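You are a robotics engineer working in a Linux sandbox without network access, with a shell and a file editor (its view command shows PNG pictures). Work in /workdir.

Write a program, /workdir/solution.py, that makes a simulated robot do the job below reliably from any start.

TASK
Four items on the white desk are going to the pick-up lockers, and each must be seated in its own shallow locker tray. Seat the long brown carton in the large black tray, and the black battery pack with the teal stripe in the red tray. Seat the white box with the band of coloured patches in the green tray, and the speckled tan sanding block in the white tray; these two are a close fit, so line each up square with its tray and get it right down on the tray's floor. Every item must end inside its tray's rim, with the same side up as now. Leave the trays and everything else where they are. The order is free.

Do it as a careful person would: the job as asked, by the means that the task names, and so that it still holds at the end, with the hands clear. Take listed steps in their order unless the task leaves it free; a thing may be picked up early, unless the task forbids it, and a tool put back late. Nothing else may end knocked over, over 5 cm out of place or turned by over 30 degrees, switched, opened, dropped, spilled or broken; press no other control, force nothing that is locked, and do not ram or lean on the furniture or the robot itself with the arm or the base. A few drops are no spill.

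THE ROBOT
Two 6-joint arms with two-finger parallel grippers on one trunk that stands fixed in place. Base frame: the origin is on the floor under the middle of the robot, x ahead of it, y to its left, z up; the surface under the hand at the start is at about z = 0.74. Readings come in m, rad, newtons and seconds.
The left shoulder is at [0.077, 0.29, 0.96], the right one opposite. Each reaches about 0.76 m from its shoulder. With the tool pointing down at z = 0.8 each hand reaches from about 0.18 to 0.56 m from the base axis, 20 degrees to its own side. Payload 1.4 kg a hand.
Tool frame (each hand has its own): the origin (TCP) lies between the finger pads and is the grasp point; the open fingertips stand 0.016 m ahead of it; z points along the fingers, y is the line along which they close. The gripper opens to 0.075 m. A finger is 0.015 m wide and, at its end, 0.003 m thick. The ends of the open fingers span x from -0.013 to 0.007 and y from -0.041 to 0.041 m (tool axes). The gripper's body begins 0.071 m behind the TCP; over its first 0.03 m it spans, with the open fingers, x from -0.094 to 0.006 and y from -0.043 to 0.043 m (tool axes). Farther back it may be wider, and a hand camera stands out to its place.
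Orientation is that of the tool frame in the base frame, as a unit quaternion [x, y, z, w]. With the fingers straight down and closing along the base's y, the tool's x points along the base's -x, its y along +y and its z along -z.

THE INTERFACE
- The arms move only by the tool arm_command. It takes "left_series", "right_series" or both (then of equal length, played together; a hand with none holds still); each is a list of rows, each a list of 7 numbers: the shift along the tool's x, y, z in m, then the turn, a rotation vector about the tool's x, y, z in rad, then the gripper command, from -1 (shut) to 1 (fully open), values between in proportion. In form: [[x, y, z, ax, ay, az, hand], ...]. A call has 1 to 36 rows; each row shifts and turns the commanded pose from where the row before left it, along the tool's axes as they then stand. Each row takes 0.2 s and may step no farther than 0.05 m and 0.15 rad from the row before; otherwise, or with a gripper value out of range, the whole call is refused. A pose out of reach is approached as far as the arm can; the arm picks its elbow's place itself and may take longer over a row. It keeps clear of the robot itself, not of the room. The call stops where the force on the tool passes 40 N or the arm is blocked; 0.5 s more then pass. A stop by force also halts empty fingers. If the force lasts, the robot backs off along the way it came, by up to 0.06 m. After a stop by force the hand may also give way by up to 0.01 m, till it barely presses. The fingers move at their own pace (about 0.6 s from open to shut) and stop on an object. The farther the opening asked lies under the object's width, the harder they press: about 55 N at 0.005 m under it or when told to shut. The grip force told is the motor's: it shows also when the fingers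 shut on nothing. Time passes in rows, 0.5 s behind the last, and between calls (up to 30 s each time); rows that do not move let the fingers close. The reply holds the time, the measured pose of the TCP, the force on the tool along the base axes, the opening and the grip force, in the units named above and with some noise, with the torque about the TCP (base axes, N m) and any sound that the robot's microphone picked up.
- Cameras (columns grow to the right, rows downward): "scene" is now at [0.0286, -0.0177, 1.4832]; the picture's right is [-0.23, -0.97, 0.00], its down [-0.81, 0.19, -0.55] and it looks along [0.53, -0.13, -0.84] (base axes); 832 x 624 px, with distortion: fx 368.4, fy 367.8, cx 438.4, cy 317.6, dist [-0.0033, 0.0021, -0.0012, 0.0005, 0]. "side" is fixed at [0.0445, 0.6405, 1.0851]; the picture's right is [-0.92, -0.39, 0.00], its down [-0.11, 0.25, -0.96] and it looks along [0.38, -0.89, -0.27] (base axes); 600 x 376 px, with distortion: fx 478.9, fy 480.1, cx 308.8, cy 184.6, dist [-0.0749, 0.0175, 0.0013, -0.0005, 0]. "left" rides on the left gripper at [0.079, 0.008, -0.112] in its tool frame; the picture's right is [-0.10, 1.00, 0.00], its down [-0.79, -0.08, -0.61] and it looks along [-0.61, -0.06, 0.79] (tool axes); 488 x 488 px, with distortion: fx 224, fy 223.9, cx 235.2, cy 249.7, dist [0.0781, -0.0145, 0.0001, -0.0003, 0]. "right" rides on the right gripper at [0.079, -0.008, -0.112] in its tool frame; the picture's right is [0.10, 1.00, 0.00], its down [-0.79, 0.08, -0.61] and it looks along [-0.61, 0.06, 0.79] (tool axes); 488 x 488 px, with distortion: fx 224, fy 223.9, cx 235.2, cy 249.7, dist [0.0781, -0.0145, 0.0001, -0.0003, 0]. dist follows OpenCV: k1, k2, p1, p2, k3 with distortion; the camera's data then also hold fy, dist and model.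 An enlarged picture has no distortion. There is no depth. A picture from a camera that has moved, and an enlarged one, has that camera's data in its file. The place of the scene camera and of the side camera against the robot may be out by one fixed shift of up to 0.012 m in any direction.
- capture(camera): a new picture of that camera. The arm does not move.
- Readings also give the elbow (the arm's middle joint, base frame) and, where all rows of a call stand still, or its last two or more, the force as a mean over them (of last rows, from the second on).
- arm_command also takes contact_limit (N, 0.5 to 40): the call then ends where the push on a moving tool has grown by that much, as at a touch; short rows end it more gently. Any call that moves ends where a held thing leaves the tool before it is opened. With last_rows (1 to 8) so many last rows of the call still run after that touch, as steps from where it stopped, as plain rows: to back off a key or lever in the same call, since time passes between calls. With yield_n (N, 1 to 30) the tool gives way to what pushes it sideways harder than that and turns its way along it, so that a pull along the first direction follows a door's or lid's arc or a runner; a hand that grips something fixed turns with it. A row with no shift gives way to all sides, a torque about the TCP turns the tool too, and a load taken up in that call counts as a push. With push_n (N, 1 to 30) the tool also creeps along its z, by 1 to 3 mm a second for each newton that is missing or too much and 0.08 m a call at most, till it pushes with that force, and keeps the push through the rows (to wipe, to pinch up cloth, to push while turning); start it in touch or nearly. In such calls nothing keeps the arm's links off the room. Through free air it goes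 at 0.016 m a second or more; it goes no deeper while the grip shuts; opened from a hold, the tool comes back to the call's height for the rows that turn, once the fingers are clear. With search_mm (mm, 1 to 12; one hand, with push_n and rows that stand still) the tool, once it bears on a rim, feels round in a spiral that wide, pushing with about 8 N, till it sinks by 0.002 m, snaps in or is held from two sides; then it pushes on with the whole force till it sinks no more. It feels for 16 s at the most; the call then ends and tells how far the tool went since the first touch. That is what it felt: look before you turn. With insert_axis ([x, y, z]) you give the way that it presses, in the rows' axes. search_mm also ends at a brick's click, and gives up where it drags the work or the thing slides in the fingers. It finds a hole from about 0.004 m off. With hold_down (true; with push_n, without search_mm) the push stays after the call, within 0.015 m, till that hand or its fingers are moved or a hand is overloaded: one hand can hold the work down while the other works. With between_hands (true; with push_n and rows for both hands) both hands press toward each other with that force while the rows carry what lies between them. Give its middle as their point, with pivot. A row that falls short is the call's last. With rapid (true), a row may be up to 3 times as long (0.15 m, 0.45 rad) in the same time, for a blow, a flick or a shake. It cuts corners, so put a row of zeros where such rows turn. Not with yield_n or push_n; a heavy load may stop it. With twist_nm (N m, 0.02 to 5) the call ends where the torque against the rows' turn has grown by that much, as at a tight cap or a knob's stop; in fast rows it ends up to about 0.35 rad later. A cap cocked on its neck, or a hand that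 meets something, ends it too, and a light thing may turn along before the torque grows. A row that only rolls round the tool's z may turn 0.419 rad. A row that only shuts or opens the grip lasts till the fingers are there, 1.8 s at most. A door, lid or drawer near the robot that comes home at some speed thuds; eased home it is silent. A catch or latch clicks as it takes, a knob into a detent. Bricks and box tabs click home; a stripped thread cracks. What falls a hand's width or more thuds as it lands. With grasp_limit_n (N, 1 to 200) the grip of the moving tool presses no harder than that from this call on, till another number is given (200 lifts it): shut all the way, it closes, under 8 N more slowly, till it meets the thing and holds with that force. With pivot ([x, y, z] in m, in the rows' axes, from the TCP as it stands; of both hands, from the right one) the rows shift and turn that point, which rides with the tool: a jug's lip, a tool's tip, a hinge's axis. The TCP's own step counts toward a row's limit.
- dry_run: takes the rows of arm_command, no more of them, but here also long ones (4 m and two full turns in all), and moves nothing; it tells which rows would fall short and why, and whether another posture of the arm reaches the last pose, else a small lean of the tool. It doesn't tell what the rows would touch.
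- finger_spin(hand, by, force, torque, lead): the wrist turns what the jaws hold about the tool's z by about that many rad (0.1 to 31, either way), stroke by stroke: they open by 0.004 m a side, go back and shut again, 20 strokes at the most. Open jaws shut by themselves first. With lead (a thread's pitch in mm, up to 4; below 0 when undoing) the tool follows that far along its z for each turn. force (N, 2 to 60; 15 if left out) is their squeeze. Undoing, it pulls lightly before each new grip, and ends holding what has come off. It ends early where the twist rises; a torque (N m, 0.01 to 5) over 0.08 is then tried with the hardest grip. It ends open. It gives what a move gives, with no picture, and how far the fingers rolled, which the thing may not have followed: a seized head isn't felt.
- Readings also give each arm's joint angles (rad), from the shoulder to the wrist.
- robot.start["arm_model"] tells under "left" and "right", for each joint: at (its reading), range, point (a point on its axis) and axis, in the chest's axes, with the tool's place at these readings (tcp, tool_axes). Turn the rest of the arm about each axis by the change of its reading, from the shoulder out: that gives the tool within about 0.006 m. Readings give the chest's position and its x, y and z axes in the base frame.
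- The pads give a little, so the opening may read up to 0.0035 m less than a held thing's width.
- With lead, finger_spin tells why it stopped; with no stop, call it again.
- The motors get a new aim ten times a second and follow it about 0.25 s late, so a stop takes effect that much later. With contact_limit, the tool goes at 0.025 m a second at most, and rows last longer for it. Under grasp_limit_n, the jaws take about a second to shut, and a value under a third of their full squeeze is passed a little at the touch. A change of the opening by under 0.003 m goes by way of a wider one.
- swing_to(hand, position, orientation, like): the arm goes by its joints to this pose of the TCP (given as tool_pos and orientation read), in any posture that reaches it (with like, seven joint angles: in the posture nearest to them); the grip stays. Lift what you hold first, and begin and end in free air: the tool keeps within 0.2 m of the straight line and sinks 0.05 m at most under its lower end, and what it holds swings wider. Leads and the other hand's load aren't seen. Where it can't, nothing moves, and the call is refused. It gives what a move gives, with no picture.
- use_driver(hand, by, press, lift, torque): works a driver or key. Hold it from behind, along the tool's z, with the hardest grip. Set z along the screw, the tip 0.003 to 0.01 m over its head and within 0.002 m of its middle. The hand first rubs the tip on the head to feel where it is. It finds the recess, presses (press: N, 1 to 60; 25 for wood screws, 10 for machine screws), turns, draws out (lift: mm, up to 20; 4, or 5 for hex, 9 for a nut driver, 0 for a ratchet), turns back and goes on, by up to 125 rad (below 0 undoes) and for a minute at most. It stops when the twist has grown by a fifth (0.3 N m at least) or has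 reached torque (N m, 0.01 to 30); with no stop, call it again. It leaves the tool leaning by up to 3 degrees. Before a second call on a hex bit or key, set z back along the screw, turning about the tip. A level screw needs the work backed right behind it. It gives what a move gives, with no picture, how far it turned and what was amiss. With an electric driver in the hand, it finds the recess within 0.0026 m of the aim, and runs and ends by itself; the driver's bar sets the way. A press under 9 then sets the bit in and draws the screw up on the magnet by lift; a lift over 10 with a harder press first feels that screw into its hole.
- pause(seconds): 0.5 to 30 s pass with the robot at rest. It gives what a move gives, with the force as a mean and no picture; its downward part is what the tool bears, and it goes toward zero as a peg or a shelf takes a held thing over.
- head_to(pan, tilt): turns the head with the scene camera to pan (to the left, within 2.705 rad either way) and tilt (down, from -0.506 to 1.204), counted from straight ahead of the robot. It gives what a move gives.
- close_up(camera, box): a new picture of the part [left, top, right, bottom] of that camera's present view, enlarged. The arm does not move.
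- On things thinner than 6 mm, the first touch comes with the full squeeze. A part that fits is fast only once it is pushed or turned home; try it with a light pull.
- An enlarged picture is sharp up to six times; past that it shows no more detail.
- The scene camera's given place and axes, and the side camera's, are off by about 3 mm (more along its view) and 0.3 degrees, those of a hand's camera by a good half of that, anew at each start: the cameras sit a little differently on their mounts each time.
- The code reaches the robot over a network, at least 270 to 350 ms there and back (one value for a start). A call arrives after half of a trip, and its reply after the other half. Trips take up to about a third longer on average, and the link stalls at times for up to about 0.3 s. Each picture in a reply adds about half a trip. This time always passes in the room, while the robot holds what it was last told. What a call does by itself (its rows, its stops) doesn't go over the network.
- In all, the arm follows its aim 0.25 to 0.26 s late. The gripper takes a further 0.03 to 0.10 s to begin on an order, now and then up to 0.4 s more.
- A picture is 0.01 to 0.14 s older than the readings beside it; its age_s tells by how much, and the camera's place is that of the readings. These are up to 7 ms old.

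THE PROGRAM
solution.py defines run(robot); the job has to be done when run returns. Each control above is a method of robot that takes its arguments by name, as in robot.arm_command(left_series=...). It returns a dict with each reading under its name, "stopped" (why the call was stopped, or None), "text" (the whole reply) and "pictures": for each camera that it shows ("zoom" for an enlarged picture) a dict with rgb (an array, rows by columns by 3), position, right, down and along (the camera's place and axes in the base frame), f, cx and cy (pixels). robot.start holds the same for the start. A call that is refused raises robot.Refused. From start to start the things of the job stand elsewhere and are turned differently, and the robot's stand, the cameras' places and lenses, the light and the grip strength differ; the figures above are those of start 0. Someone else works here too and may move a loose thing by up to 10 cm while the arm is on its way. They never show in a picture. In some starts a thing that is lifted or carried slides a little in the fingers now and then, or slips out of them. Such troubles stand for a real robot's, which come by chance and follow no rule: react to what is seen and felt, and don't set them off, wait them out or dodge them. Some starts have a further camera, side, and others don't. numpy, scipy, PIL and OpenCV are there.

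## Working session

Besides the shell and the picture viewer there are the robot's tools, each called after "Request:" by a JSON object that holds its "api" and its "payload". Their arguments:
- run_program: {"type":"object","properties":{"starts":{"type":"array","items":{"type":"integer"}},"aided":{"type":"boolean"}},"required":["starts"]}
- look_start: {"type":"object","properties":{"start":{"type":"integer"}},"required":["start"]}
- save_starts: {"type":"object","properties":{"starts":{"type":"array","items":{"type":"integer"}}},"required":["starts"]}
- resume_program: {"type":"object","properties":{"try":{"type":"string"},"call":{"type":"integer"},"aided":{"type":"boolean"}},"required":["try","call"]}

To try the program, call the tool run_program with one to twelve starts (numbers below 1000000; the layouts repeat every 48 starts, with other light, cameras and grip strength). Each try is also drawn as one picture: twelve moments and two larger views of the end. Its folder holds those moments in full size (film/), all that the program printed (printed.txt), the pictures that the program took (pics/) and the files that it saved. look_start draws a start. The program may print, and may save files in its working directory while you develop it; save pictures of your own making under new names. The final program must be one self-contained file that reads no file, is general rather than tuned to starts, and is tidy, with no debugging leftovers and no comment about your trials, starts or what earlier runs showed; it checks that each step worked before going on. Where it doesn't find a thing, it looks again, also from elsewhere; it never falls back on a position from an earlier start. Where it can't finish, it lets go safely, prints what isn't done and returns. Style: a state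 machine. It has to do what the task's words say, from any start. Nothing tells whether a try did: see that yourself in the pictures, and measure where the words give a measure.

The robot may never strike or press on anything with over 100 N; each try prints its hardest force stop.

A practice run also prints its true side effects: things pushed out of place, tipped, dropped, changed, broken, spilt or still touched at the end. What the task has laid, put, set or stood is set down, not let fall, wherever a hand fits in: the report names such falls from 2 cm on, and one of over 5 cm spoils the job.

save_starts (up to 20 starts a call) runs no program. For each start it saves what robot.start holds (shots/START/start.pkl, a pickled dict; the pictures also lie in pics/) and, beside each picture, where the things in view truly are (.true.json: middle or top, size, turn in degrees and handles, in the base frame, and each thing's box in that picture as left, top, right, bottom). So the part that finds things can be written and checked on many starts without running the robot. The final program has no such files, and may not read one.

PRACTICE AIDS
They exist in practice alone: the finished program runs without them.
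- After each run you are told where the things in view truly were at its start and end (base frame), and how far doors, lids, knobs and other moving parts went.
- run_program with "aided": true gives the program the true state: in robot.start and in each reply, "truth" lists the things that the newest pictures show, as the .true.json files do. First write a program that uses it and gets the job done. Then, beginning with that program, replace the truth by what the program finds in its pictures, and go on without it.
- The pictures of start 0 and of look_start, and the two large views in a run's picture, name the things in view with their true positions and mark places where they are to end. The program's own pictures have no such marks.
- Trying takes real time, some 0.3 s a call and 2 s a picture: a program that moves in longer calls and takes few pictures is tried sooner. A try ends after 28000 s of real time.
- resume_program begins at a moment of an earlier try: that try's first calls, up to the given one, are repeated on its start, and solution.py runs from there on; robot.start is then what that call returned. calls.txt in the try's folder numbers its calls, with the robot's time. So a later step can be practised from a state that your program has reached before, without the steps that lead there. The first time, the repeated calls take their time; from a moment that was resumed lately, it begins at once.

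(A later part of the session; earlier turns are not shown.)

```bash
cd /workdir; grep -n "" runs/031_start139/out.txt | sed -n '1,200p' | cut -c1-230 | awk 'NR>=38 && NR<=150'
```

```text
38:        mv 4 [-14.9  12.1  -2.1] miss [ 0.4  0.7 -0.3]mm [ 0. -0.  0.]d sag [ 0.1 -0.7  0.2 -0.1 -0.3  0.3] F [4.1, -0.5, -1.7]
39:   look#7 q=0.62 err [-4.4 -3.   2.5]mm [-0.5  2.7  0.3]d gray:0.68/64 caon:0.38/12 whay:0.69/44
40:      lag [1.  0.3 6.1] F [4.1, -0.5, -1.7] w 0.0589 hold [ 1.5  1.3 34.7] d [0.  0.1 0. ]mm [-0.  -0.1  0.1]d
41:        mv 4 [-12.3  13.    1.7] miss [-1.1  1.6  1.2]mm [-0.  -0.3 -0.1]d sag [ 0.1 -0.8  0.2 -0.1 -0.3  0.3] F [3.8, -0.9, -2.1]
42:   look#8 q=0.67 err [-5.5 -2.8  1.5]mm [-0.2  1.7  0.2]d gray:0.66/67 caon:0.70/16 whay:0.72/64
43:      lag [ 2.4 -0.7  4.6] F [3.8, -0.9, -2.1] w 0.0589 hold [ 1.4  1.3 35. ] d [-0.1  0.   0.2]mm [ 0. -0.  0.]d
44:        mv 4 [-9.8 11.9 -0.2] miss [-0.1  0.1  0.9]mm [-0.2 -0.4 -0.1]d sag [ 0.1 -0.8  0.2 -0.1 -0.3  0.3] F [3.5, -0.4, -2.2]
45:   look#9 q=0.64 err [-4.8 -2.6  1.2]mm [0.1 1.8 0. ]d gray:0.64/56 caon:0.67/20 whay:0.67/72
46:      lag [1.5 0.7 4.5] F [3.5, -0.4, -2.2] w 0.0589 hold [ 1.4  1.3 35. ] d [-0. -0. -0.]mm [0.  0.2 0.1]d | in tray [38.4 -1.7 34. ] yaw 35.7 h [29.2 29.5 30.5 30.8] true-mine [-0.8  0.3  0.5]
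47:        mv 4 [-12.7  13.1  -0.8] miss [-0.8 -0.8  1.7]mm [-0.2 -0.  -0. ]d sag [ 0.1 -0.8  0.2 -0.1 -0.3  0.3] F [3.1, 0.7, -2.2]
48:   look#10 q=0.68 err [-4.  -2.7  0.8]mm [0.3 1.9 0.3]d gray:0.64/36 caon:0.67/36 whay:0.74/83
49:      lag [1.  1.4 3.5] F [3.1, 0.7, -2.2] w 0.0589 hold [ 1.4  1.1 35.1] d [ 0.  -0.2  0.1]mm [ 0. -0. -0.]d | in tray [20.  -1.6 34.4] yaw 18.1 h [30.2 30.2 30.6 30.6] true-mine [-1.6 -0.4  1.1]
50:        mv 4 [-12.1  14.3  -1.4] miss [-0.8 -0.1  1.1]mm [-0.2 -0.5  0. ]d sag [ 0.1 -0.8  0.2 -0.1 -0.3  0.3] F [3.9, -0.3, -2.0]
51:[56 t=107] align white box
52:   look#11 q=0.72 err [-4.1 -3.   0.6]mm [-0.1  1.6  0.2]d gray:0.78/36 caon:0.69/26 whay:0.74/97
53:      lag [1.  0.6 3.8] F [3.9, -0.3, -2.0] w 0.0589 hold [ 1.5  1.2 35. ] d [ 0.1  0.1 -0.1]mm [ 0.1 -0.1 -0.1]d | in tray [ 0.9 -0.4 34. ] yaw -0.0 h [29.2 29.1 31.  30.9] true-mine [-0.5  0.4  0.5]
54:        mv 2 [ 0.1  0.4 -7.1] miss [ 0.4 -1.9 -0.3]mm [-0.6 -0.1 -0.4]d sag [ 0.1 -0.8  0.2 -0.  -0.3  0.3] F [-2.4, 0.2, 0.6]
55:        mv 1 [-0.4  1.9  0.3] miss [ 0.1 -0.8 -0.6]mm [-0.3 -0.  -0.1]d sag [ 0.1 -0.7  0.2 -0.   0.3  0. ] F [-2.7, -0.2, 0.1]
56:   look#12 q=0.70 err [-4.2 -2.4  0.8]mm [-0.2  1.5  0.2]d gray:0.78/36 caon:0.63/21 whay:0.72/88
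57:      lag [0.9 2.7 1.5] F [-2.7, -0.2, 0.1] w 0.0589 hold [ 1.5  1.2 34.9] d [ 0.   0.  -0.1]mm [ 0.1 -0.  -0.1]d | in tray [ 0.3 -0.3 26.7] yaw 0.0 h [22.5 22.2 23.1 22.8] true-mine [-0.2  0.2  0.8]
58:   goal [ 0. -0.  4.] [ 0.  0. -0.]
59:[62 t=113] lower white box
60:        mv 6 [  0.    0.2 -23.7] miss [-0.9 -0.1  0.5]mm [-0.1  0.2  0.3]d sag [ 0.1 -0.7  0.2 -0.   0.6 -0.1] F [0.5, 0.7, 2.3]
61:   look#13 q=0.68 err [-3.9 -2.5  0.5]mm [0.  1.5 0.2]d gray:0.76/37 caon:0.74/13 whay:0.68/62
62:      lag [-2.3  1.4 -1.6] F [0.5, 0.7, 2.3] w 0.0589 hold [ 1.7  1.2 34.6] d [ 0.2  0.  -0.2]mm [ 0.  -0.1 -0.1]d | in tray [-0.7 -0.6  3.4] yaw 0.4 h [-0.2 -0.3 -0.8 -0.9] true-mine [-0.2 -0.2  1.1]
63:[65 t=117] release white box
64:        mv 8 [ 0.  0. 75.] miss [ 0.4 -0.1  0.8]mm [0. 0. 0.]d sag [0. 0. 0. 0. 0. 0.] F [0.7, 1.3, -1.7]
65:[70 t=125] inspect white box
66:   look#14 q=0.72 err [-4.3 -2.5  0.4]mm [0.  1.5 0.3]d gray:0.63/75 caon:0.71/49 whay:0.74/132 whox:0.85/62
67:      lag [1.6 1.1 3.4] F [-0.6, 0.8, -2.0] w 0.0747 | in tray [-1.2 -0.4  4. ] yaw 0.6 h [-0. -0. -0. -0.] true-mine [ 0.5 -0.3 -0.5]
68:[73 t=128] survey 
69:        mv 39 [-75.8 -70.6 562.8] miss [-1.5  0.1 -0.5]mm [-0.3  0.3 -0.2]d sag [0. 0. 0. 0. 0. 0.] F [-0.7, 0.8, -1.4]
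70:   search#15 caon:0.71 bary:0.83 sack:0.73 whox:0.75 gray:0.61 reay:0.64 blay:0.44 whay:0.69
71:   seated ['white box'] unseen [] hard set()
72:[77 t=140] choose 
73:   plan sanding block right lean 30 along 0 z 33 skew 0 spare 53 cost 3.0 
74:[77 t=140] approach sanding block
75:        mv 45 [ 329.5   -3.7 -568.2] miss [ 3.6 -2.3  2.5]mm [ 0.1 -0.7  0.2]d sag [-0.1  0.   0.2 -0.9  0.   0.1] F [-5.6, -0.8, -0.1]
76:   look#16 q=0.69 err [-4.5 -0.2 -0.9]mm [0.4 1.5 1.3]d bary:0.82/44 sack:0.65/53
77:      lag [ 0.7  2.8 -6.4] F [-5.6, -0.8, -0.1] w 0.0747
78:        mv 1 [-3.2  0.5 -1.2] miss [ 3.9 -1.4  2.2]mm [-0.2 -0.7 -0.3]d sag [ 0.2  0.   0.2 -0.9 -0.3  0.6] F [-2.8, -1.8, 0.1]
79:   plan sanding block right lean 30 along 0 z 33 skew 0 spare 51 cost 3.0 
80:[83 t=160] descend sanding block
81:        mv 9 [ -3.9   1.4 -49.2] miss [ 2.4  2.3 -0.1]mm [-0.1 -0.5 -0. ]d sag [ 0.3  0.   0.3 -0.7 -0.3  0.6] F [0.6, 1.2, 0.9]
82:   look#17 q=0.68 err [-3.9 -1.6 -1.1]mm [0.4 1.5 0.9]d bary:0.86/27 sack:0.65/55
83:      lag [-3.6  2.5 -8.6] F [0.6, 1.2, 0.9] w 0.0747
84:        mv 1 [-3.1 -0.8  0.3] miss [ 2.2 -0.8 -2. ]mm [-0.2 -0.4 -0.5]d sag [ 0.3  0.   0.8 -0.7 -0.1  0.5] F [4.6, 0.5, -0.6]
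85:        mv 1 [-2.2  0.8  2. ] miss [-0.1  0.8 -1.4]mm [ 0.3  0.  -0.3]d sag [ 0.3 -0.5  1.1 -0.7  0.3  0.2] F [6.3, 0.9, -0.9]
86:        mv 5 [  0.1  -0.8 -26.6] miss [-0.4 -0.   1.4]mm [0.2 0.1 0.2]d sag [ 0.3 -0.7  1.1 -0.7  0.3 -0.2] F [-1.6, -0.2, 1.2]
87:   look#18 q=0.66 err [-2.7 -1.2 -1.2]mm [0.7 1.9 0.9]d bary:0.87/12 sack:0.68/48
88:      lag [-4.2  1.1 -8.3] F [-1.6, -0.2, 1.2] w 0.0747
89:[96 t=178] grasp sanding block
90:   width 0.0614 35.5
91:[98 t=181] lift sanding block
92:        mv 3 [ 0.  0. 22.] miss [-1.4 -0.3 -4.5]mm [-0.   0.5  0. ]d sag [ 0.3 -0.4  0.9 -0.6  0.1 -0.1] F [0.0, 0.1, -1.9]
93:   look#19 q=0.66 err [-2.6 -1.5 -2.3]mm [0.7 1.8 0.9]d bary:0.79/26
94:      lag [ 2.8  1.9 12. ] F [0.0, 0.1, -1.9] w 0.0614 hold [-0.4  1.1 30.4] d [-0.7  1.1 -4.2]mm [-0.   0.   0.4]d
95:[101 t=184] route sanding block
96:        mv 2 [ 0.   0.  16.4] miss [-1.1  0.1  0.6]mm [-0.  0.  0.]d sag [ 0.3 -1.   0.9 -0.6  0.1  0. ] F [-0.9, -0.2, -3.0]
97:        mv 2 [-23.6  23.5  -0.7] miss [ 0.3 -0.1  3. ]mm [-0.  -0.3  0.2]d sag [ 0.3 -1.   0.4 -0.5  0.1  0. ] F [6.2, 0.5, -1.9]
98:   look#20 q=0.73 err [-2.9 -2.8 -2.2]mm [0.3 1.7 0.7]d bary:0.82/38
99:      lag [2.4 4.6 8.1] F [6.2, 0.5, -1.9] w 0.0614 hold [-2.4  1.3 30.2] d [-2.   0.2 -0.2]mm [-0.  -0.8 -0.1]d
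100:        mv 2 [-24.7  25.   -3.2] miss [-0.4  2.8  3.2]mm [ 0.3 -0.5  0.1]d sag [ 0.3 -1.   0.4 -0.5  0.1  0. ] F [4.6, 0.0, -1.4]
101:   look#21 q=0.73 err [-3.3 -2.6 -2.1]mm [0.2 1.7 0.7]d bary:0.84/31
102:      lag [2.8 2.7 7.2] F [4.6, 0.0, -1.4] w 0.0614 hold [-2.4  1.4 30.2] d [-0.  0.  0.]mm [-0.1  0.2  0.1]d
103:        mv 2 [-24.   20.5  -3.4] miss [-0.3  0.7  3.3]mm [ 0.2 -0.3  0.2]d sag [ 0.3 -1.   0.4 -0.5  0.1  0. ] F [4.4, 0.9, -1.4]
104:   look#22 q=0.67 err [-4.3 -2.9 -1. ]mm [0.2 1.8 1. ]d bary:0.84/27 whay:0.61/21
105:      lag [2.3 3.7 6.8] F [4.4, 0.9, -1.4] w 0.0614 hold [-2.   1.2 30.1] d [ 0.4 -0.1 -0.1]mm [-0.1  0.1  0.1]d
106:        mv 2 [-23.5  23.2  -4.4] miss [-0.5  0.2  4.3]mm [ 0.2 -0.3  0.2]d sag [ 0.3 -1.   0.4 -0.5 -0.1  0. ] F [5.0, 1.4, -1.9]
107:   look#23 q=0.65 err [-3.7 -3.9 -2.8]mm [-0.4  1.6  0.9]d bary:0.84/26 gray:0.59/10 whay:0.62/40
108:      lag [2.4 3.7 5.3] F [5.0, 1.4, -1.9] w 0.0614 hold [-2.1  1.3 30.2] d [-0.1  0.1  0. ]mm [-0.1 -0.1  0.1]d
109:        mv 2 [-24.8  24.3  -2.5] miss [1.  0.5 3.5]mm [ 0.  -0.4 -0. ]d sag [ 0.3 -1.   0.4 -0.5 -0.2  0.2] F [3.1, 1.1, -1.3]
110:   look#24 q=0.71 err [-3.2 -4.2 -3. ]mm [-0.6  1.9  0.7]d bary:0.87/24 whox:0.75/12 gray:0.59/21 whay:0.76/28
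111:      lag [0.7 3.6 5.7] F [3.1, 1.1, -1.3] w 0.0614 hold [-2.   1.4 30.3] d [0.  0.1 0.1]mm [-0.1 -0.1  0. ]d
112:        mv 2 [-26.4  23.2  -3.5] miss [-0.   1.3  2.8]mm [ 0.1 -0.5  0.1]d sag [ 0.3 -1.   0.5 -0.7 -0.2  0.2] F [3.9, 2.1, -1.6]
113:   look#25 q=0.64 err [-2.9 -4.7 -3.3]mm [-0.8  1.9  0.7]d bary:0.86/17 whox:0.69/20 gray:0.57/32 whay:0.68/26
114:      lag [1.6 2.5 5.8] F [3.9, 2.1, -1.6] w 0.0614 hold [-2.1  1.3 30.3] d [-0.1 -0.1  0.1]mm [-0.   0.1 -0.1]d | in tray [ 34.4 -10.8  35.5] yaw -3.2 h [31.5 31.9 31.1 31.5] true-mine [-1.2  0.9  1.5]
115:        mv 2 [-25.   22.8  -2.5] miss [-0.4  0.4  3.8]mm [ 0.4 -0.6 -0. ]d sag [ 0.3 -1.   0.5 -0.7 -0.2  0.2] F [3.3, 1.4, -1.8]
116:[124 t=215] align sanding block
117:   look#26 q=0.63 err [-4.2 -4.7  0. ]mm [-0.4  1.4  0.7]d bary:0.81/18 whox:0.73/33 gray:0.57/45 whay:0.61/44
118:      lag [1.7 3.2 4.5] F [3.3, 1.4, -1.8] w 0.0614 hold [-2.1  1.3 30.4] d [-0.  0.  0.]mm [ 0.  -0.1  0.1]d | in tray [ 0.3 -0.2 40.1] yaw -0.2 h [35.3 37.  35.2 37. ] true-mine [ 1.   0.2 -2.1]
119:        mv 3 [  0.2   1.1 -13.1] miss [-0.7 -0.7  2.2]mm [ 0.3 -0.3 -0.1]d sag [ 0.3 -1.   0.5 -0.7 -0.2  0.2] F [-1.6, -1.2, 1.1]
120:        mv 1 [ 0.7  0.7 -2.2] miss [ 1.2 -0.3  1.5]mm [ 0.3 -0.3 -0.1]d sag [ 0.4 -0.3 -0.1 -0.7 -0.4  0.2] F [-3.3, -2.0, 0.1]
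121:        mv 1 [-1.2  0.3 -1.5] miss [ 0.4  1.  -1.3]mm [-0.   0.   0.1]d sag [ 0.6  0.  -0.2 -0.4 -0.5  0.2] F [-2.2, -2.5, 0.2]
122:   look#27 q=0.60 err [-3.8 -4.6  0.7]mm [-0.2  1.4  0.6]d bary:0.83/15 whox:0.72/30 gray:0.53/48 whay:0.57/41
123:      lag [ 0.2  3.5 -0.5] F [-2.2, -2.5, 0.2] w 0.0614 hold [-2.3  1.3 30.4] d [-0.2 -0.  -0. ]mm [-0.1  0.1 -0.1]d | in tray [ 0.4  1.7 26.5] yaw 0.3 h [22.4 22.6 22.4 22.6] true-mine [ 0.1 -0.4 -1.5]
124:   goal [0. 0. 4.] [ 0.  0. -0.]
125:[132 t=223] tuck_in sanding block
126:        mv 6 [-1.8 -0.9  2.3] miss [ 0.8 -0.2 -0.8]mm [-0.6 -0.5  0.1]d sag [ 0.6  0.  -0.2 -0.3 -0.6  0.2] F [-3.0, -0.8, -0.7]
127:        mv 3 [ -0.8   0.2 -12.2] miss [-0.6  0.1 -0.4]mm [-0.2  0.1  0.2]d sag [ 0.3  0.  -0.3  0.1  0.3  0.2] F [-0.4, 0.6, 0.9]
128:   look#28 q=0.58 err [-4.  -3.9  0.6]mm [-0.1  0.8  0.9]d whox:0.70/31 gray:0.54/50 whay:0.60/16
129:      lag [-1.8  1.3 -4.6] F [-0.4, 0.6, 0.9] w 0.0614 hold [-0.4  1.4 30.3] d [ 2.   0.1 -0.1]mm [-0.2  0.2 -0. ]d | in tray [-7.8  0.9 15.4] yaw 0.3 h [17.3 17.7  5.2  5.6] true-mine [ 2.2  0.7 -1.4]
130:        mv 2 [ 8.9 -4.9  0.2] miss [ 1.3  0.2 -0.1]mm [ 0.2  0.2 -0.1]d sag [ 0.2  0.  -0.3 -0.   0.3  0.2] F [-3.5, -1.3, 0.8]
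131:        mv 1 [-1.3 -0.2  0.1] miss [1.8 1.5 0.4]mm [0.2 0.1 0.1]d sag [ 0.2  0.  -0.3 -0.   0.3  0.2] F [0.5, 0.5, -2.1]
132:   look#29 q=0.57 err [-6.1 -1.1  2.6]mm [-0.   1.3  0.8]d whox:0.73/26 gray:0.53/49 whay:0.55/42
133:      lag [-0.7  2.8  3.7] F [0.5, 0.5, -2.1] w 0.0614 hold [-2.2  1.4 30.2] d [-1.9  0.  -0.1]mm [ 0.  -0.4 -0.1]d | in tray [ 0.5  3.9 18. ] yaw 0.1 h [21.6 21.7  6.2  6.3] true-mine [ 0.5 -3.6 -2.8]
134:        mv 1 [-0.9 -3.9 -2.2] miss [-2.  -0.1 -1. ]mm [0.2 0.3 0.3]d sag [ 0.3 -0.3  0.4 -0.4  0.1  0.2] F [3.7, 2.3, -1.7]
135:        mv 1 [2.  0.1 1. ] miss [-1.9  0.1 -0.9]mm [-0.2  0.1  0.2]d sag [ 0.3 -0.3  0.4 -0.4 -0.3  0.2] F [2.0, 0.8, -1.2]
136:   look#30 q=0.56 err [-6.2 -1.5  2.5]mm [0.1 1.5 0.8]d whox:0.69/28 gray:0.49/49 whay:0.58/39
137:      lag [2.3 1.9 3.1] F [2.0, 0.8, -1.2] w 0.0614 hold [-2.3  1.3 30.2] d [-0.1 -0.1 -0. ]mm [ 0.  -0.1 -0. ]d | in tray [-0.  -2.3 14.7] yaw 0.2 h [17.9 17.7  3.8  3.5] true-mine [ 1.5 -2.8 -3.6]
138:        mv 1 [2.5 1.3 1. ] miss [-1.5 -1.7  0.2]mm [-0.5  0.3 -0. ]d sag [ 0.3 -0.3  0.1 -0.3 -0.3  0.2] F [-2.7, -1.4, -0.6]
139:        mv 1 [ 1.5  1.7 -0.2] miss [-0.4 -1.   0.3]mm [-0.3  0.1  0. ]d sag [ 0.3 -0.3  0.1 -0.3 -0.3  0.2] F [-1.6, -1.3, 0.5]
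140:   look#31 q=0.59 err [-7.3 -0.3  3.5]mm [-0.   1.7  0.9]d whox:0.69/28 gray:0.54/49 whay:0.62/40
141:      lag [ 2.1  4.3 -1.7] F [-1.6, -1.3, 0.5] w 0.0614 hold [-2.4  1.4 30.3] d [-0.1  0.1  0.1]mm [-0.   0.1 -0.1]d | in tray [-0.1 -1.7 16.9] yaw 0.2 h [19.9 19.4  6.4  5.9] true-mine [ 0.9 -1.7 -3.8]
142:[153 t=249] lower sanding block
143:        mv 8 [ -1.9   2.5 -14. ] miss [3.8 0.3 5.6]mm [ 0.6 -0.7  0. ]d sag [ 0.3 -0.3  0.1 -0.6 -0.1  0.3] F [3.1, 1.8, 3.4]
144:   look#32 q=0.56 err [-9.1  1.8  2.8]mm [-0.4  2.1  0.9]d whox:0.78/17 gray:0.52/45 whay:0.51/27
145:      lag [-3.2  2.8 -4.2] F [3.1, 1.8, 3.4] w 0.0614 hold [-0.9  1.3 29.9] d [ 1.5 -0.  -0.4]mm [ 0.  -0.8  0.1]d | in tray [-2.5  2.7  8.3] yaw -0.2 h [4.8 5.1 3.5 3.7] true-mine [ 3.5 -5.4 -4.3]
146:        mv 2 [-0.3  0.3 -7. ] miss [2.1 0.4 6. ]mm [ 0.4 -0.5  0. ]d sag [ 0.6 -0.2  0.3 -0.6 -0.5  0.6] F [0.8, 0.1, 6.0]
147:   look#33 q=0.56 err [-9.1  0.7  2.1]mm [-0.6  2.   1. ]d bary:0.82/11 whox:0.81/15 gray:0.50/41 whay:0.52/27
148:      lag [ -5.    2.5 -10. ] F [0.8, 0.1, 6.0] w 0.0614 hold [-1.3  1.4 29.9] d [-0.4  0.1  0. ]mm [ 0.1 -1.2  0. ]d | in tray [-1.2  2.3  6.5] yaw -0.5 h [3.1 3.4 1.7 2. ] true-mine [ 2.7 -3.6 -2.5]
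149:[159 t=257] release sanding block
150:        mv 8 [ 0.  0. 75.] miss [-1.8  0.5  0.4]mm [0.1 0.1 0.3]d sag [0.2 0.  0.  0.  0.1 0. ] F [-0.7, -0.4, -2.9]
```

View /workdir/runs/031_start139/film.png

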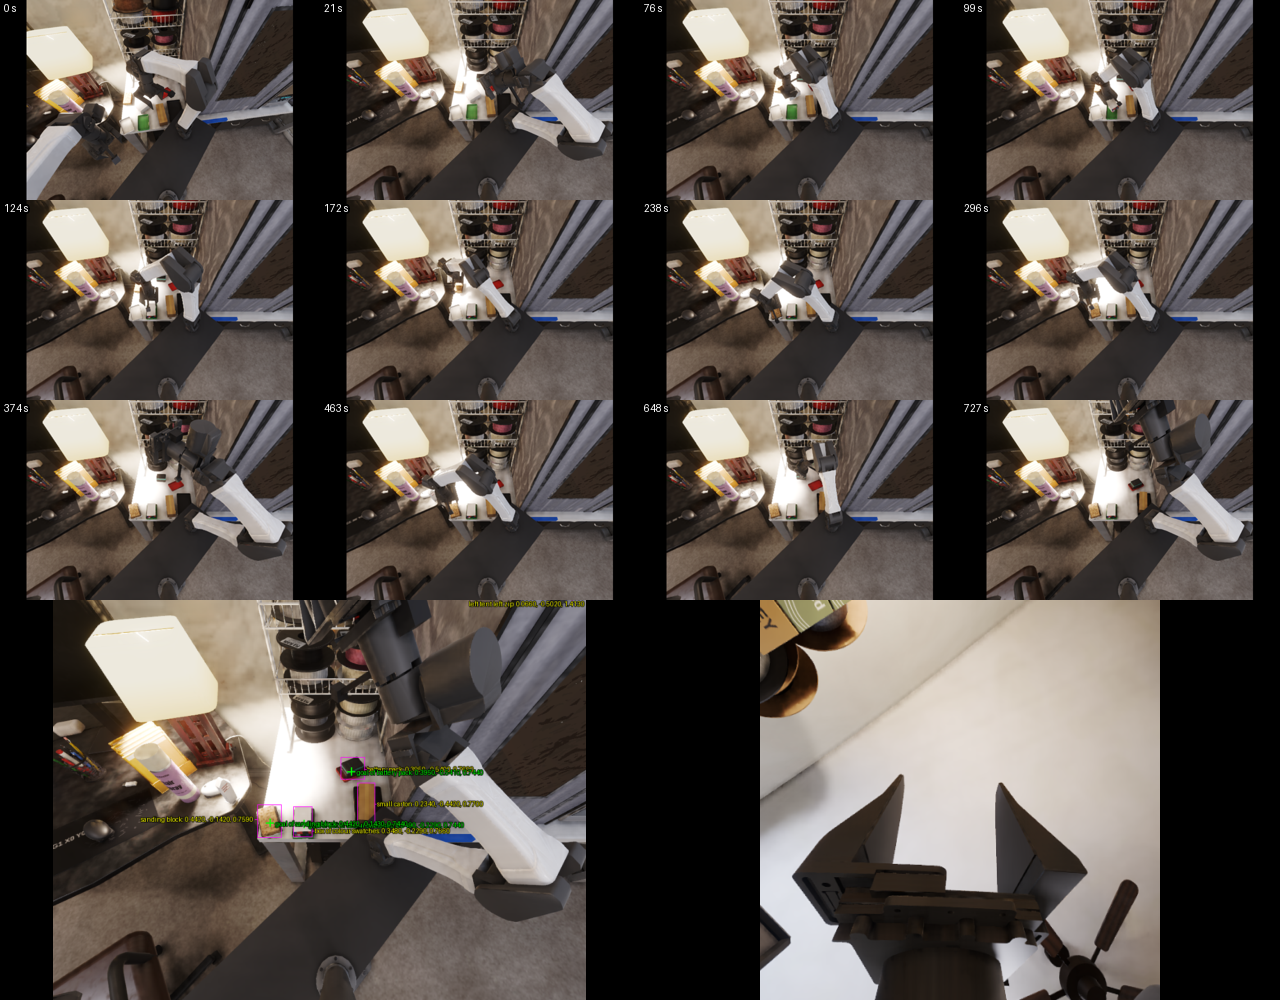

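```bash
cd /workdir; grep -n "" runs/031_start139/out.txt | sed -n '150,275p' | grep -v ' mv ' | cut -c1-230
```

```text
151:[164 t=265] inspect sanding block
152:   look#34 q=0.48 err [-10.9   1.1   3.1]mm [-0.5  1.7  1.3]d bary:0.73/28 sack:0.75/47 whox:0.69/27 gray:0.61/32 whay:0.31/60
153:      lag [1.9 4.2 4.7] F [1.4, 0.5, -1.9] w 0.075 | in tray [-3.1  2.6  9.5] yaw 0.3 h [5.8 7.  4.  5.2] true-mine [ 3.1 -7.7 -5.5]
154:[167 t=267] survey 
156:   search#35 caon:0.69 bary:0.83 sack:0.76 whox:0.74 gray:0.61 reay:0.64 blay:0.43 whay:0.74(MOVED 9)
157:   seated ['white box'] unseen [] hard set()
158:[171 t=280] choose 
159:   plan sanding block right lean 10 along 0 z 33 skew 0 spare 127 cost 2.0 
160:[171 t=280] approach sanding block
162:   look#36 q=0.57 err [-9.4 -2.7  5.1]mm [-1.2  0.6  0.8]d sack:0.64/55 whox:0.48/36 gray:0.42/43 whay:0.79/38
163:      lag [ 2.5  0.2 -2.8] F [-3.1, -1.5, -0.4] w 0.075 | in tray [-5.9 -7.  10. ] yaw 0.4 h [6.2 7.5 4.5 5.8] true-mine [ 5.9  2.  -6. ]
165:   plan sanding block right lean 10 along 0 z 33 skew 0 spare 126 cost 2.0 
166:[178 t=301] descend sanding block
168:   look#37 q=0.63 err [-3.7 -4.3  1.2]mm [0.  0.7 0.7]d sack:0.76/46 whox:0.69/31 gray:0.63/44 whay:0.84/37
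169:      lag [-3.   2.1 -6.9] F [0.2, -0.4, 1.2] w 0.075 | in tray [-0.8 -6.6  5.4] yaw -0.3 h [1.1 2.4 0.3 1.7] true-mine [ 0.9  1.5 -1.4]
172:   look#38 q=0.66 err [-2.6 -5.2  1.6]mm [0.5 1.2 0.6]d sack:0.74/42 whox:0.75/22 gray:0.62/48 whay:0.67/49
173:      lag [-3.3  0.5 -6.6] F [0.2, -0.3, 1.8] w 0.075 | in tray [-0.4 -6.4  5.4] yaw 0.2 h [1.1 2.4 0.3 1.7] true-mine [ 0.6  1.4 -1.4]
174:[186 t=312] grasp sanding block
175:   width 0.0614 32.7
176:[188 t=316] lift sanding block
178:   look#39 q=0.55 err [-2.2 -6.5  1.1]mm [1.1 1.4 0.6]d whox:0.63/35 gray:0.62/47 whay:0.49/50
179:      lag [3.9 2.7 8.1] F [-0.4, 0.3, -2.3] w 0.0614 hold [-0.3  1.4 33. ] d [-0.2  1.4  0.4]mm [-0.1  0.1  0.1]d | in tray [-0.7 -8.9 21.8] yaw 0.6 h [17.8 19.5 16.1 17.8] true-mine [-0.6  4.4 -0.8]
180:[191 t=319] route sanding block
183:[195 t=325] align sanding block
184:   look#40 q=0.63 err [-2.4 -5.4  2.7]mm [1.3 1.4 0.6]d whox:0.66/32 gray:0.65/48 whay:0.66/38
185:      lag [ 0.2  1.3 -1.7] F [-4.8, -2.8, 0.0] w 0.0614 hold [-0.4  1.2 33.2] d [-0.1 -0.2  0.2]mm [0.  0.1 0.1]d | in tray [-1.2  4.9 36.3] yaw 0.3 h [32.  32.4 32.2 32.7] true-mine [-0.4  1.1 -1.3]
189:   look#41 q=0.62 err [-2.5 -3.4  1.6]mm [0.9 1.  0.8]d whox:0.65/34 gray:0.63/49 whay:0.68/36
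190:      lag [1.6 2.3 2.5] F [-2.3, -0.5, -0.7] w 0.0614 hold [-0.3  1.4 32.8] d [ 0.2  0.2 -0.3]mm [-0.  -0.2 -0.1]d | in tray [-2.4 -0.6 25.2] yaw -0.0 h [21.7 21.  21.5 20.8] true-mine [ 0.2  0.5 -1.2]
191:   goal [0. 0. 4.] [ 0.  0. -0.]
192:[204 t=335] tuck_in sanding block
196:   look#42 q=0.62 err [-1.7 -5.2  2.2]mm [0.9 0.5 0.6]d whox:0.64/32 gray:0.64/52 whay:0.67/25
197:      lag [-4.   3.1 -5.7] F [-0.7, -0.5, 1.2] w 0.0614 hold [-0.2  1.5 32.9] d [0.1 0.1 0. ]mm [-0.   0.1 -0.1]d | in tray [-3.1 -1.5 15.7] yaw -0.1 h [17.4 17.9  5.5  6. ] true-mine [ 0.1 -0.1 -0.6]
200:   look#43 q=0.63 err [-1.9 -3.7  1.5]mm [0.8 0.7 0.8]d whox:0.72/24 gray:0.60/48 whay:0.70/42
201:      lag [0.5 2.8 1.3] F [-1.4, -0.1, -0.4] w 0.0614 hold [-0.3  1.4 33.2] d [-0.2 -0.1  0.3]mm [0.  0.3 0.1]d | in tray [ 2.   1.  15.6] yaw 0.0 h [18.5 18.2  4.9  4.7] true-mine [-1.2  0.2  0.5]
202:[216 t=350] lower sanding block
204:   look#44 q=0.61 err [-2.4 -4.9 -0.5]mm [0.5 0.8 1. ]d whox:0.79/19 gray:0.57/45 whay:0.64/41
205:      lag [-2.6  1.4 -0.5] F [3.5, 2.1, 0.3] w 0.0614 hold [ 1.1  1.5 33. ] d [ 1.5  0.1 -0.2]mm [-0.   0.6  0.1]d | in tray [0.7 2.  3.8] yaw 0.6 h [-1.2 -0.8  0.3  0.7] true-mine [-0.  -0.6  1.3]
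206:[219 t=355] release sanding block
208:[224 t=363] inspect sanding block
209:   look#45 q=0.66 err [-1.5 -6.6  0.2]mm [1.1 1.9 0.6]d sack:0.75/50 whox:0.72/38 gray:0.60/45 whay:0.71/83
210:      lag [1.5 1.3 5.6] F [0.4, 0.8, -3.0] w 0.075 | in tray [-2.3  3.5  9. ] yaw -0.3 h [ 7.8 10.2 -0.2  2.2] true-mine [ 2.2 -0.3 -4.9]
211:[227 t=365] survey 
213:   search#46 caon:0.68 bary:0.83 sack:0.73 whox:0.75 gray:0.61 reay:0.64 blay:0.43 whay:0.71
214:   seated ['white box'] unseen [] hard set()
215:[232 t=380] choose 
216:   plan sanding block right lean 15 along 0 z 33 skew 0 spare 133 cost 2.0 
217:[232 t=380] approach sanding block
219:   look#47 q=0.67 err [-3.1 -7.   0.3]mm [0.9 1.7 0.8]d sack:0.74/47 whox:0.74/32 gray:0.55/42 whay:0.72/59
220:      lag [-3.4  3.3 -5.5] F [-3.7, -1.9, 0.2] w 0.075 | in tray [-2.2  3.1  8.2] yaw 0.2 h [ 6.8  8.9 -0.6  1.6] true-mine [ 2.2  0.1 -4.1]
222:   plan sanding block right lean 15 along 0 z 33 skew 0 spare 131 cost 2.0 
223:[239 t=400] descend sanding block
225:   look#48 q=0.66 err [-2.7 -6.7  0.4]mm [0.6 1.  0.9]d sack:0.72/47 whox:0.65/34 gray:0.63/44 whay:0.71/57
226:      lag [-4.1  2.9 -8.1] F [0.4, 0.1, 2.9] w 0.075 | in tray [-3.1  3.5  8.7] yaw -0.1 h [6.5 8.7 0.8 2.9] true-mine [ 3.3 -0.3 -4.7]
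229:   look#49 q=0.65 err [-3.2 -4.7  2.6]mm [1.  1.2 0.8]d sack:0.73/42 whox:0.77/22 gray:0.64/48 whay:0.71/41
230:      lag [-1.7  4.5 -5.1] F [-3.7, -1.3, 1.2] w 0.075 | in tray [0.1 3.7 6.2] yaw 0.8 h [1.5 3.6 0.7 2.9] true-mine [ 0.8 -0.5 -2.2]
233:[251 t=417] grasp sanding block
234:   width 0.0614 34.2
235:[253 t=420] lift sanding block
237:   look#50 q=0.64 err [-3.4 -5.4  2. ]mm [0.9 1.4 0.8]d whox:0.73/23 gray:0.63/44 whay:0.67/39
238:      lag [1.6 5.5 7.1] F [-1.2, -0.1, -2.4] w 0.0614 hold [-0.   1.4 31.6] d [-0.4  1.4 -0.8]mm [ 0.  0. -0.]d | in tray [ 0.7  0.3 25.6] yaw 1.1 h [21.1 23.1 20.2 22.2] true-mine [ 0.5 -0.3 -2.6]
239:[256 t=422] route sanding block
242:[260 t=428] align sanding block
243:   look#51 q=0.63 err [-3.6 -5.2  2.7]mm [0.4 1.2 0.8]d whox:0.70/27 gray:0.62/45 whay:0.66/39
244:      lag [-2.4  4.1 -4.7] F [-1.6, -1.3, 0.3] w 0.0614 hold [-0.   1.4 31.7] d [-0.   0.   0.1]mm [ 0.  0. -0.]d | in tray [ 1.2  0.4 36.9] yaw 0.1 h [32.2 31.9 33.9 33.6] true-mine [-0.   0.  -1.9]
246:   look#52 q=0.63 err [-3.7 -4.4  1.2]mm [0.2 0.9 0.9]d whox:0.73/24 gray:0.61/44 whay:0.68/37
247:      lag [-4.1  3.  -6.9] F [0.4, 0.0, 1.4] w 0.0614 hold [-0.   1.4 31.7] d [ 0.  -0.1 -0. ]mm [0. 0. 0.]d | in tray [-0.1 -0.3 25.1] yaw -0.1 h [21.  20.4 21.9 21.3] true-mine [-1.1  0.6 -1.1]
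248:   goal [-0.  0.  4.] [ 0.  0. -0.]
249:[265 t=433] tuck_in sanding block
253:   look#53 q=0.60 err [-2.9 -6.   1.3]mm [0.4 0.7 0.8]d whox:0.69/25 gray:0.60/48 whay:0.62/24
254:      lag [-3.8  1.4 -7. ] F [1.3, -0.6, 0.3] w 0.0614 hold [ 1.1  1.4 31.2] d [ 1.1 -0.  -0.4]mm [ 0. -0.  0.]d | in tray [-5.4 -0.4 15.8] yaw -0.4 h [18.5 18.7  4.9  5. ] true-mine [ 0.   1.  -0.7]
257:   look#54 q=0.63 err [-3.  -5.1  0.7]mm [0.4 0.9 0.8]d whox:0.78/19 gray:0.60/45 whay:0.69/41
258:      lag [-0.8  2.7 -3.8] F [-4.1, -1.6, 0.4] w 0.0614 hold [ 0.1  1.5 31.4] d [-1.   0.1  0.2]mm [-0.  -0.1 -0. ]d | in tray [ 2.   1.  15.6] yaw 0.1 h [19.  18.8  4.5  4.3] true-mine [-0.4  0.6  0.5]
259:[277 t=448] lower sanding block
261:   look#55 q=0.60 err [-4.1 -4.5  0.8]mm [0.1 1.1 1. ]d whox:0.81/17 gray:0.61/45 whay:0.59/41
262:      lag [-1.3  2.7  0.5] F [3.9, 1.8, 0.4] w 0.0614 hold [-1.3  1.5 32.3] d [-1.4 -0.   0.9]mm [-0.1  0.   0.1]d | in tray [1.3 4.1 5. ] yaw 0.1 h [0.8 1.  1.1 1.2] true-mine [-0.8 -2.8 -0. ]
263:[280 t=453] release sanding block
265:[285 t=462] inspect sanding block
266:   look#56 q=0.66 err [-4.6 -3.5  0.2]mm [-0.1  1.1  1.1]d sack:0.76/47 whox:0.75/32 gray:0.62/42 whay:0.63/67
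267:      lag [1.2 3.  6.2] F [1.0, 0.1, -1.3] w 0.075 | in tray [0.2 4.4 4. ] yaw 0.3 h [-0. -0. -0. -0.] true-mine [-0.6 -3.5  0. ]
268:[288 t=464] survey 
270:   search#57 caon:0.69 bary:0.83 sack:0.68 whox:0.74 gray:0.61 reay:0.64 blay:0.42 whay:0.73
271:   seated ['sanding block', 'white box'] unseen [] hard set()
272:[293 t=479] choose 
273:   plan carton right lean 0 along 0 z 35 skew 0 spare 267 cost 19.7 
274:[293 t=479] approach carton
```

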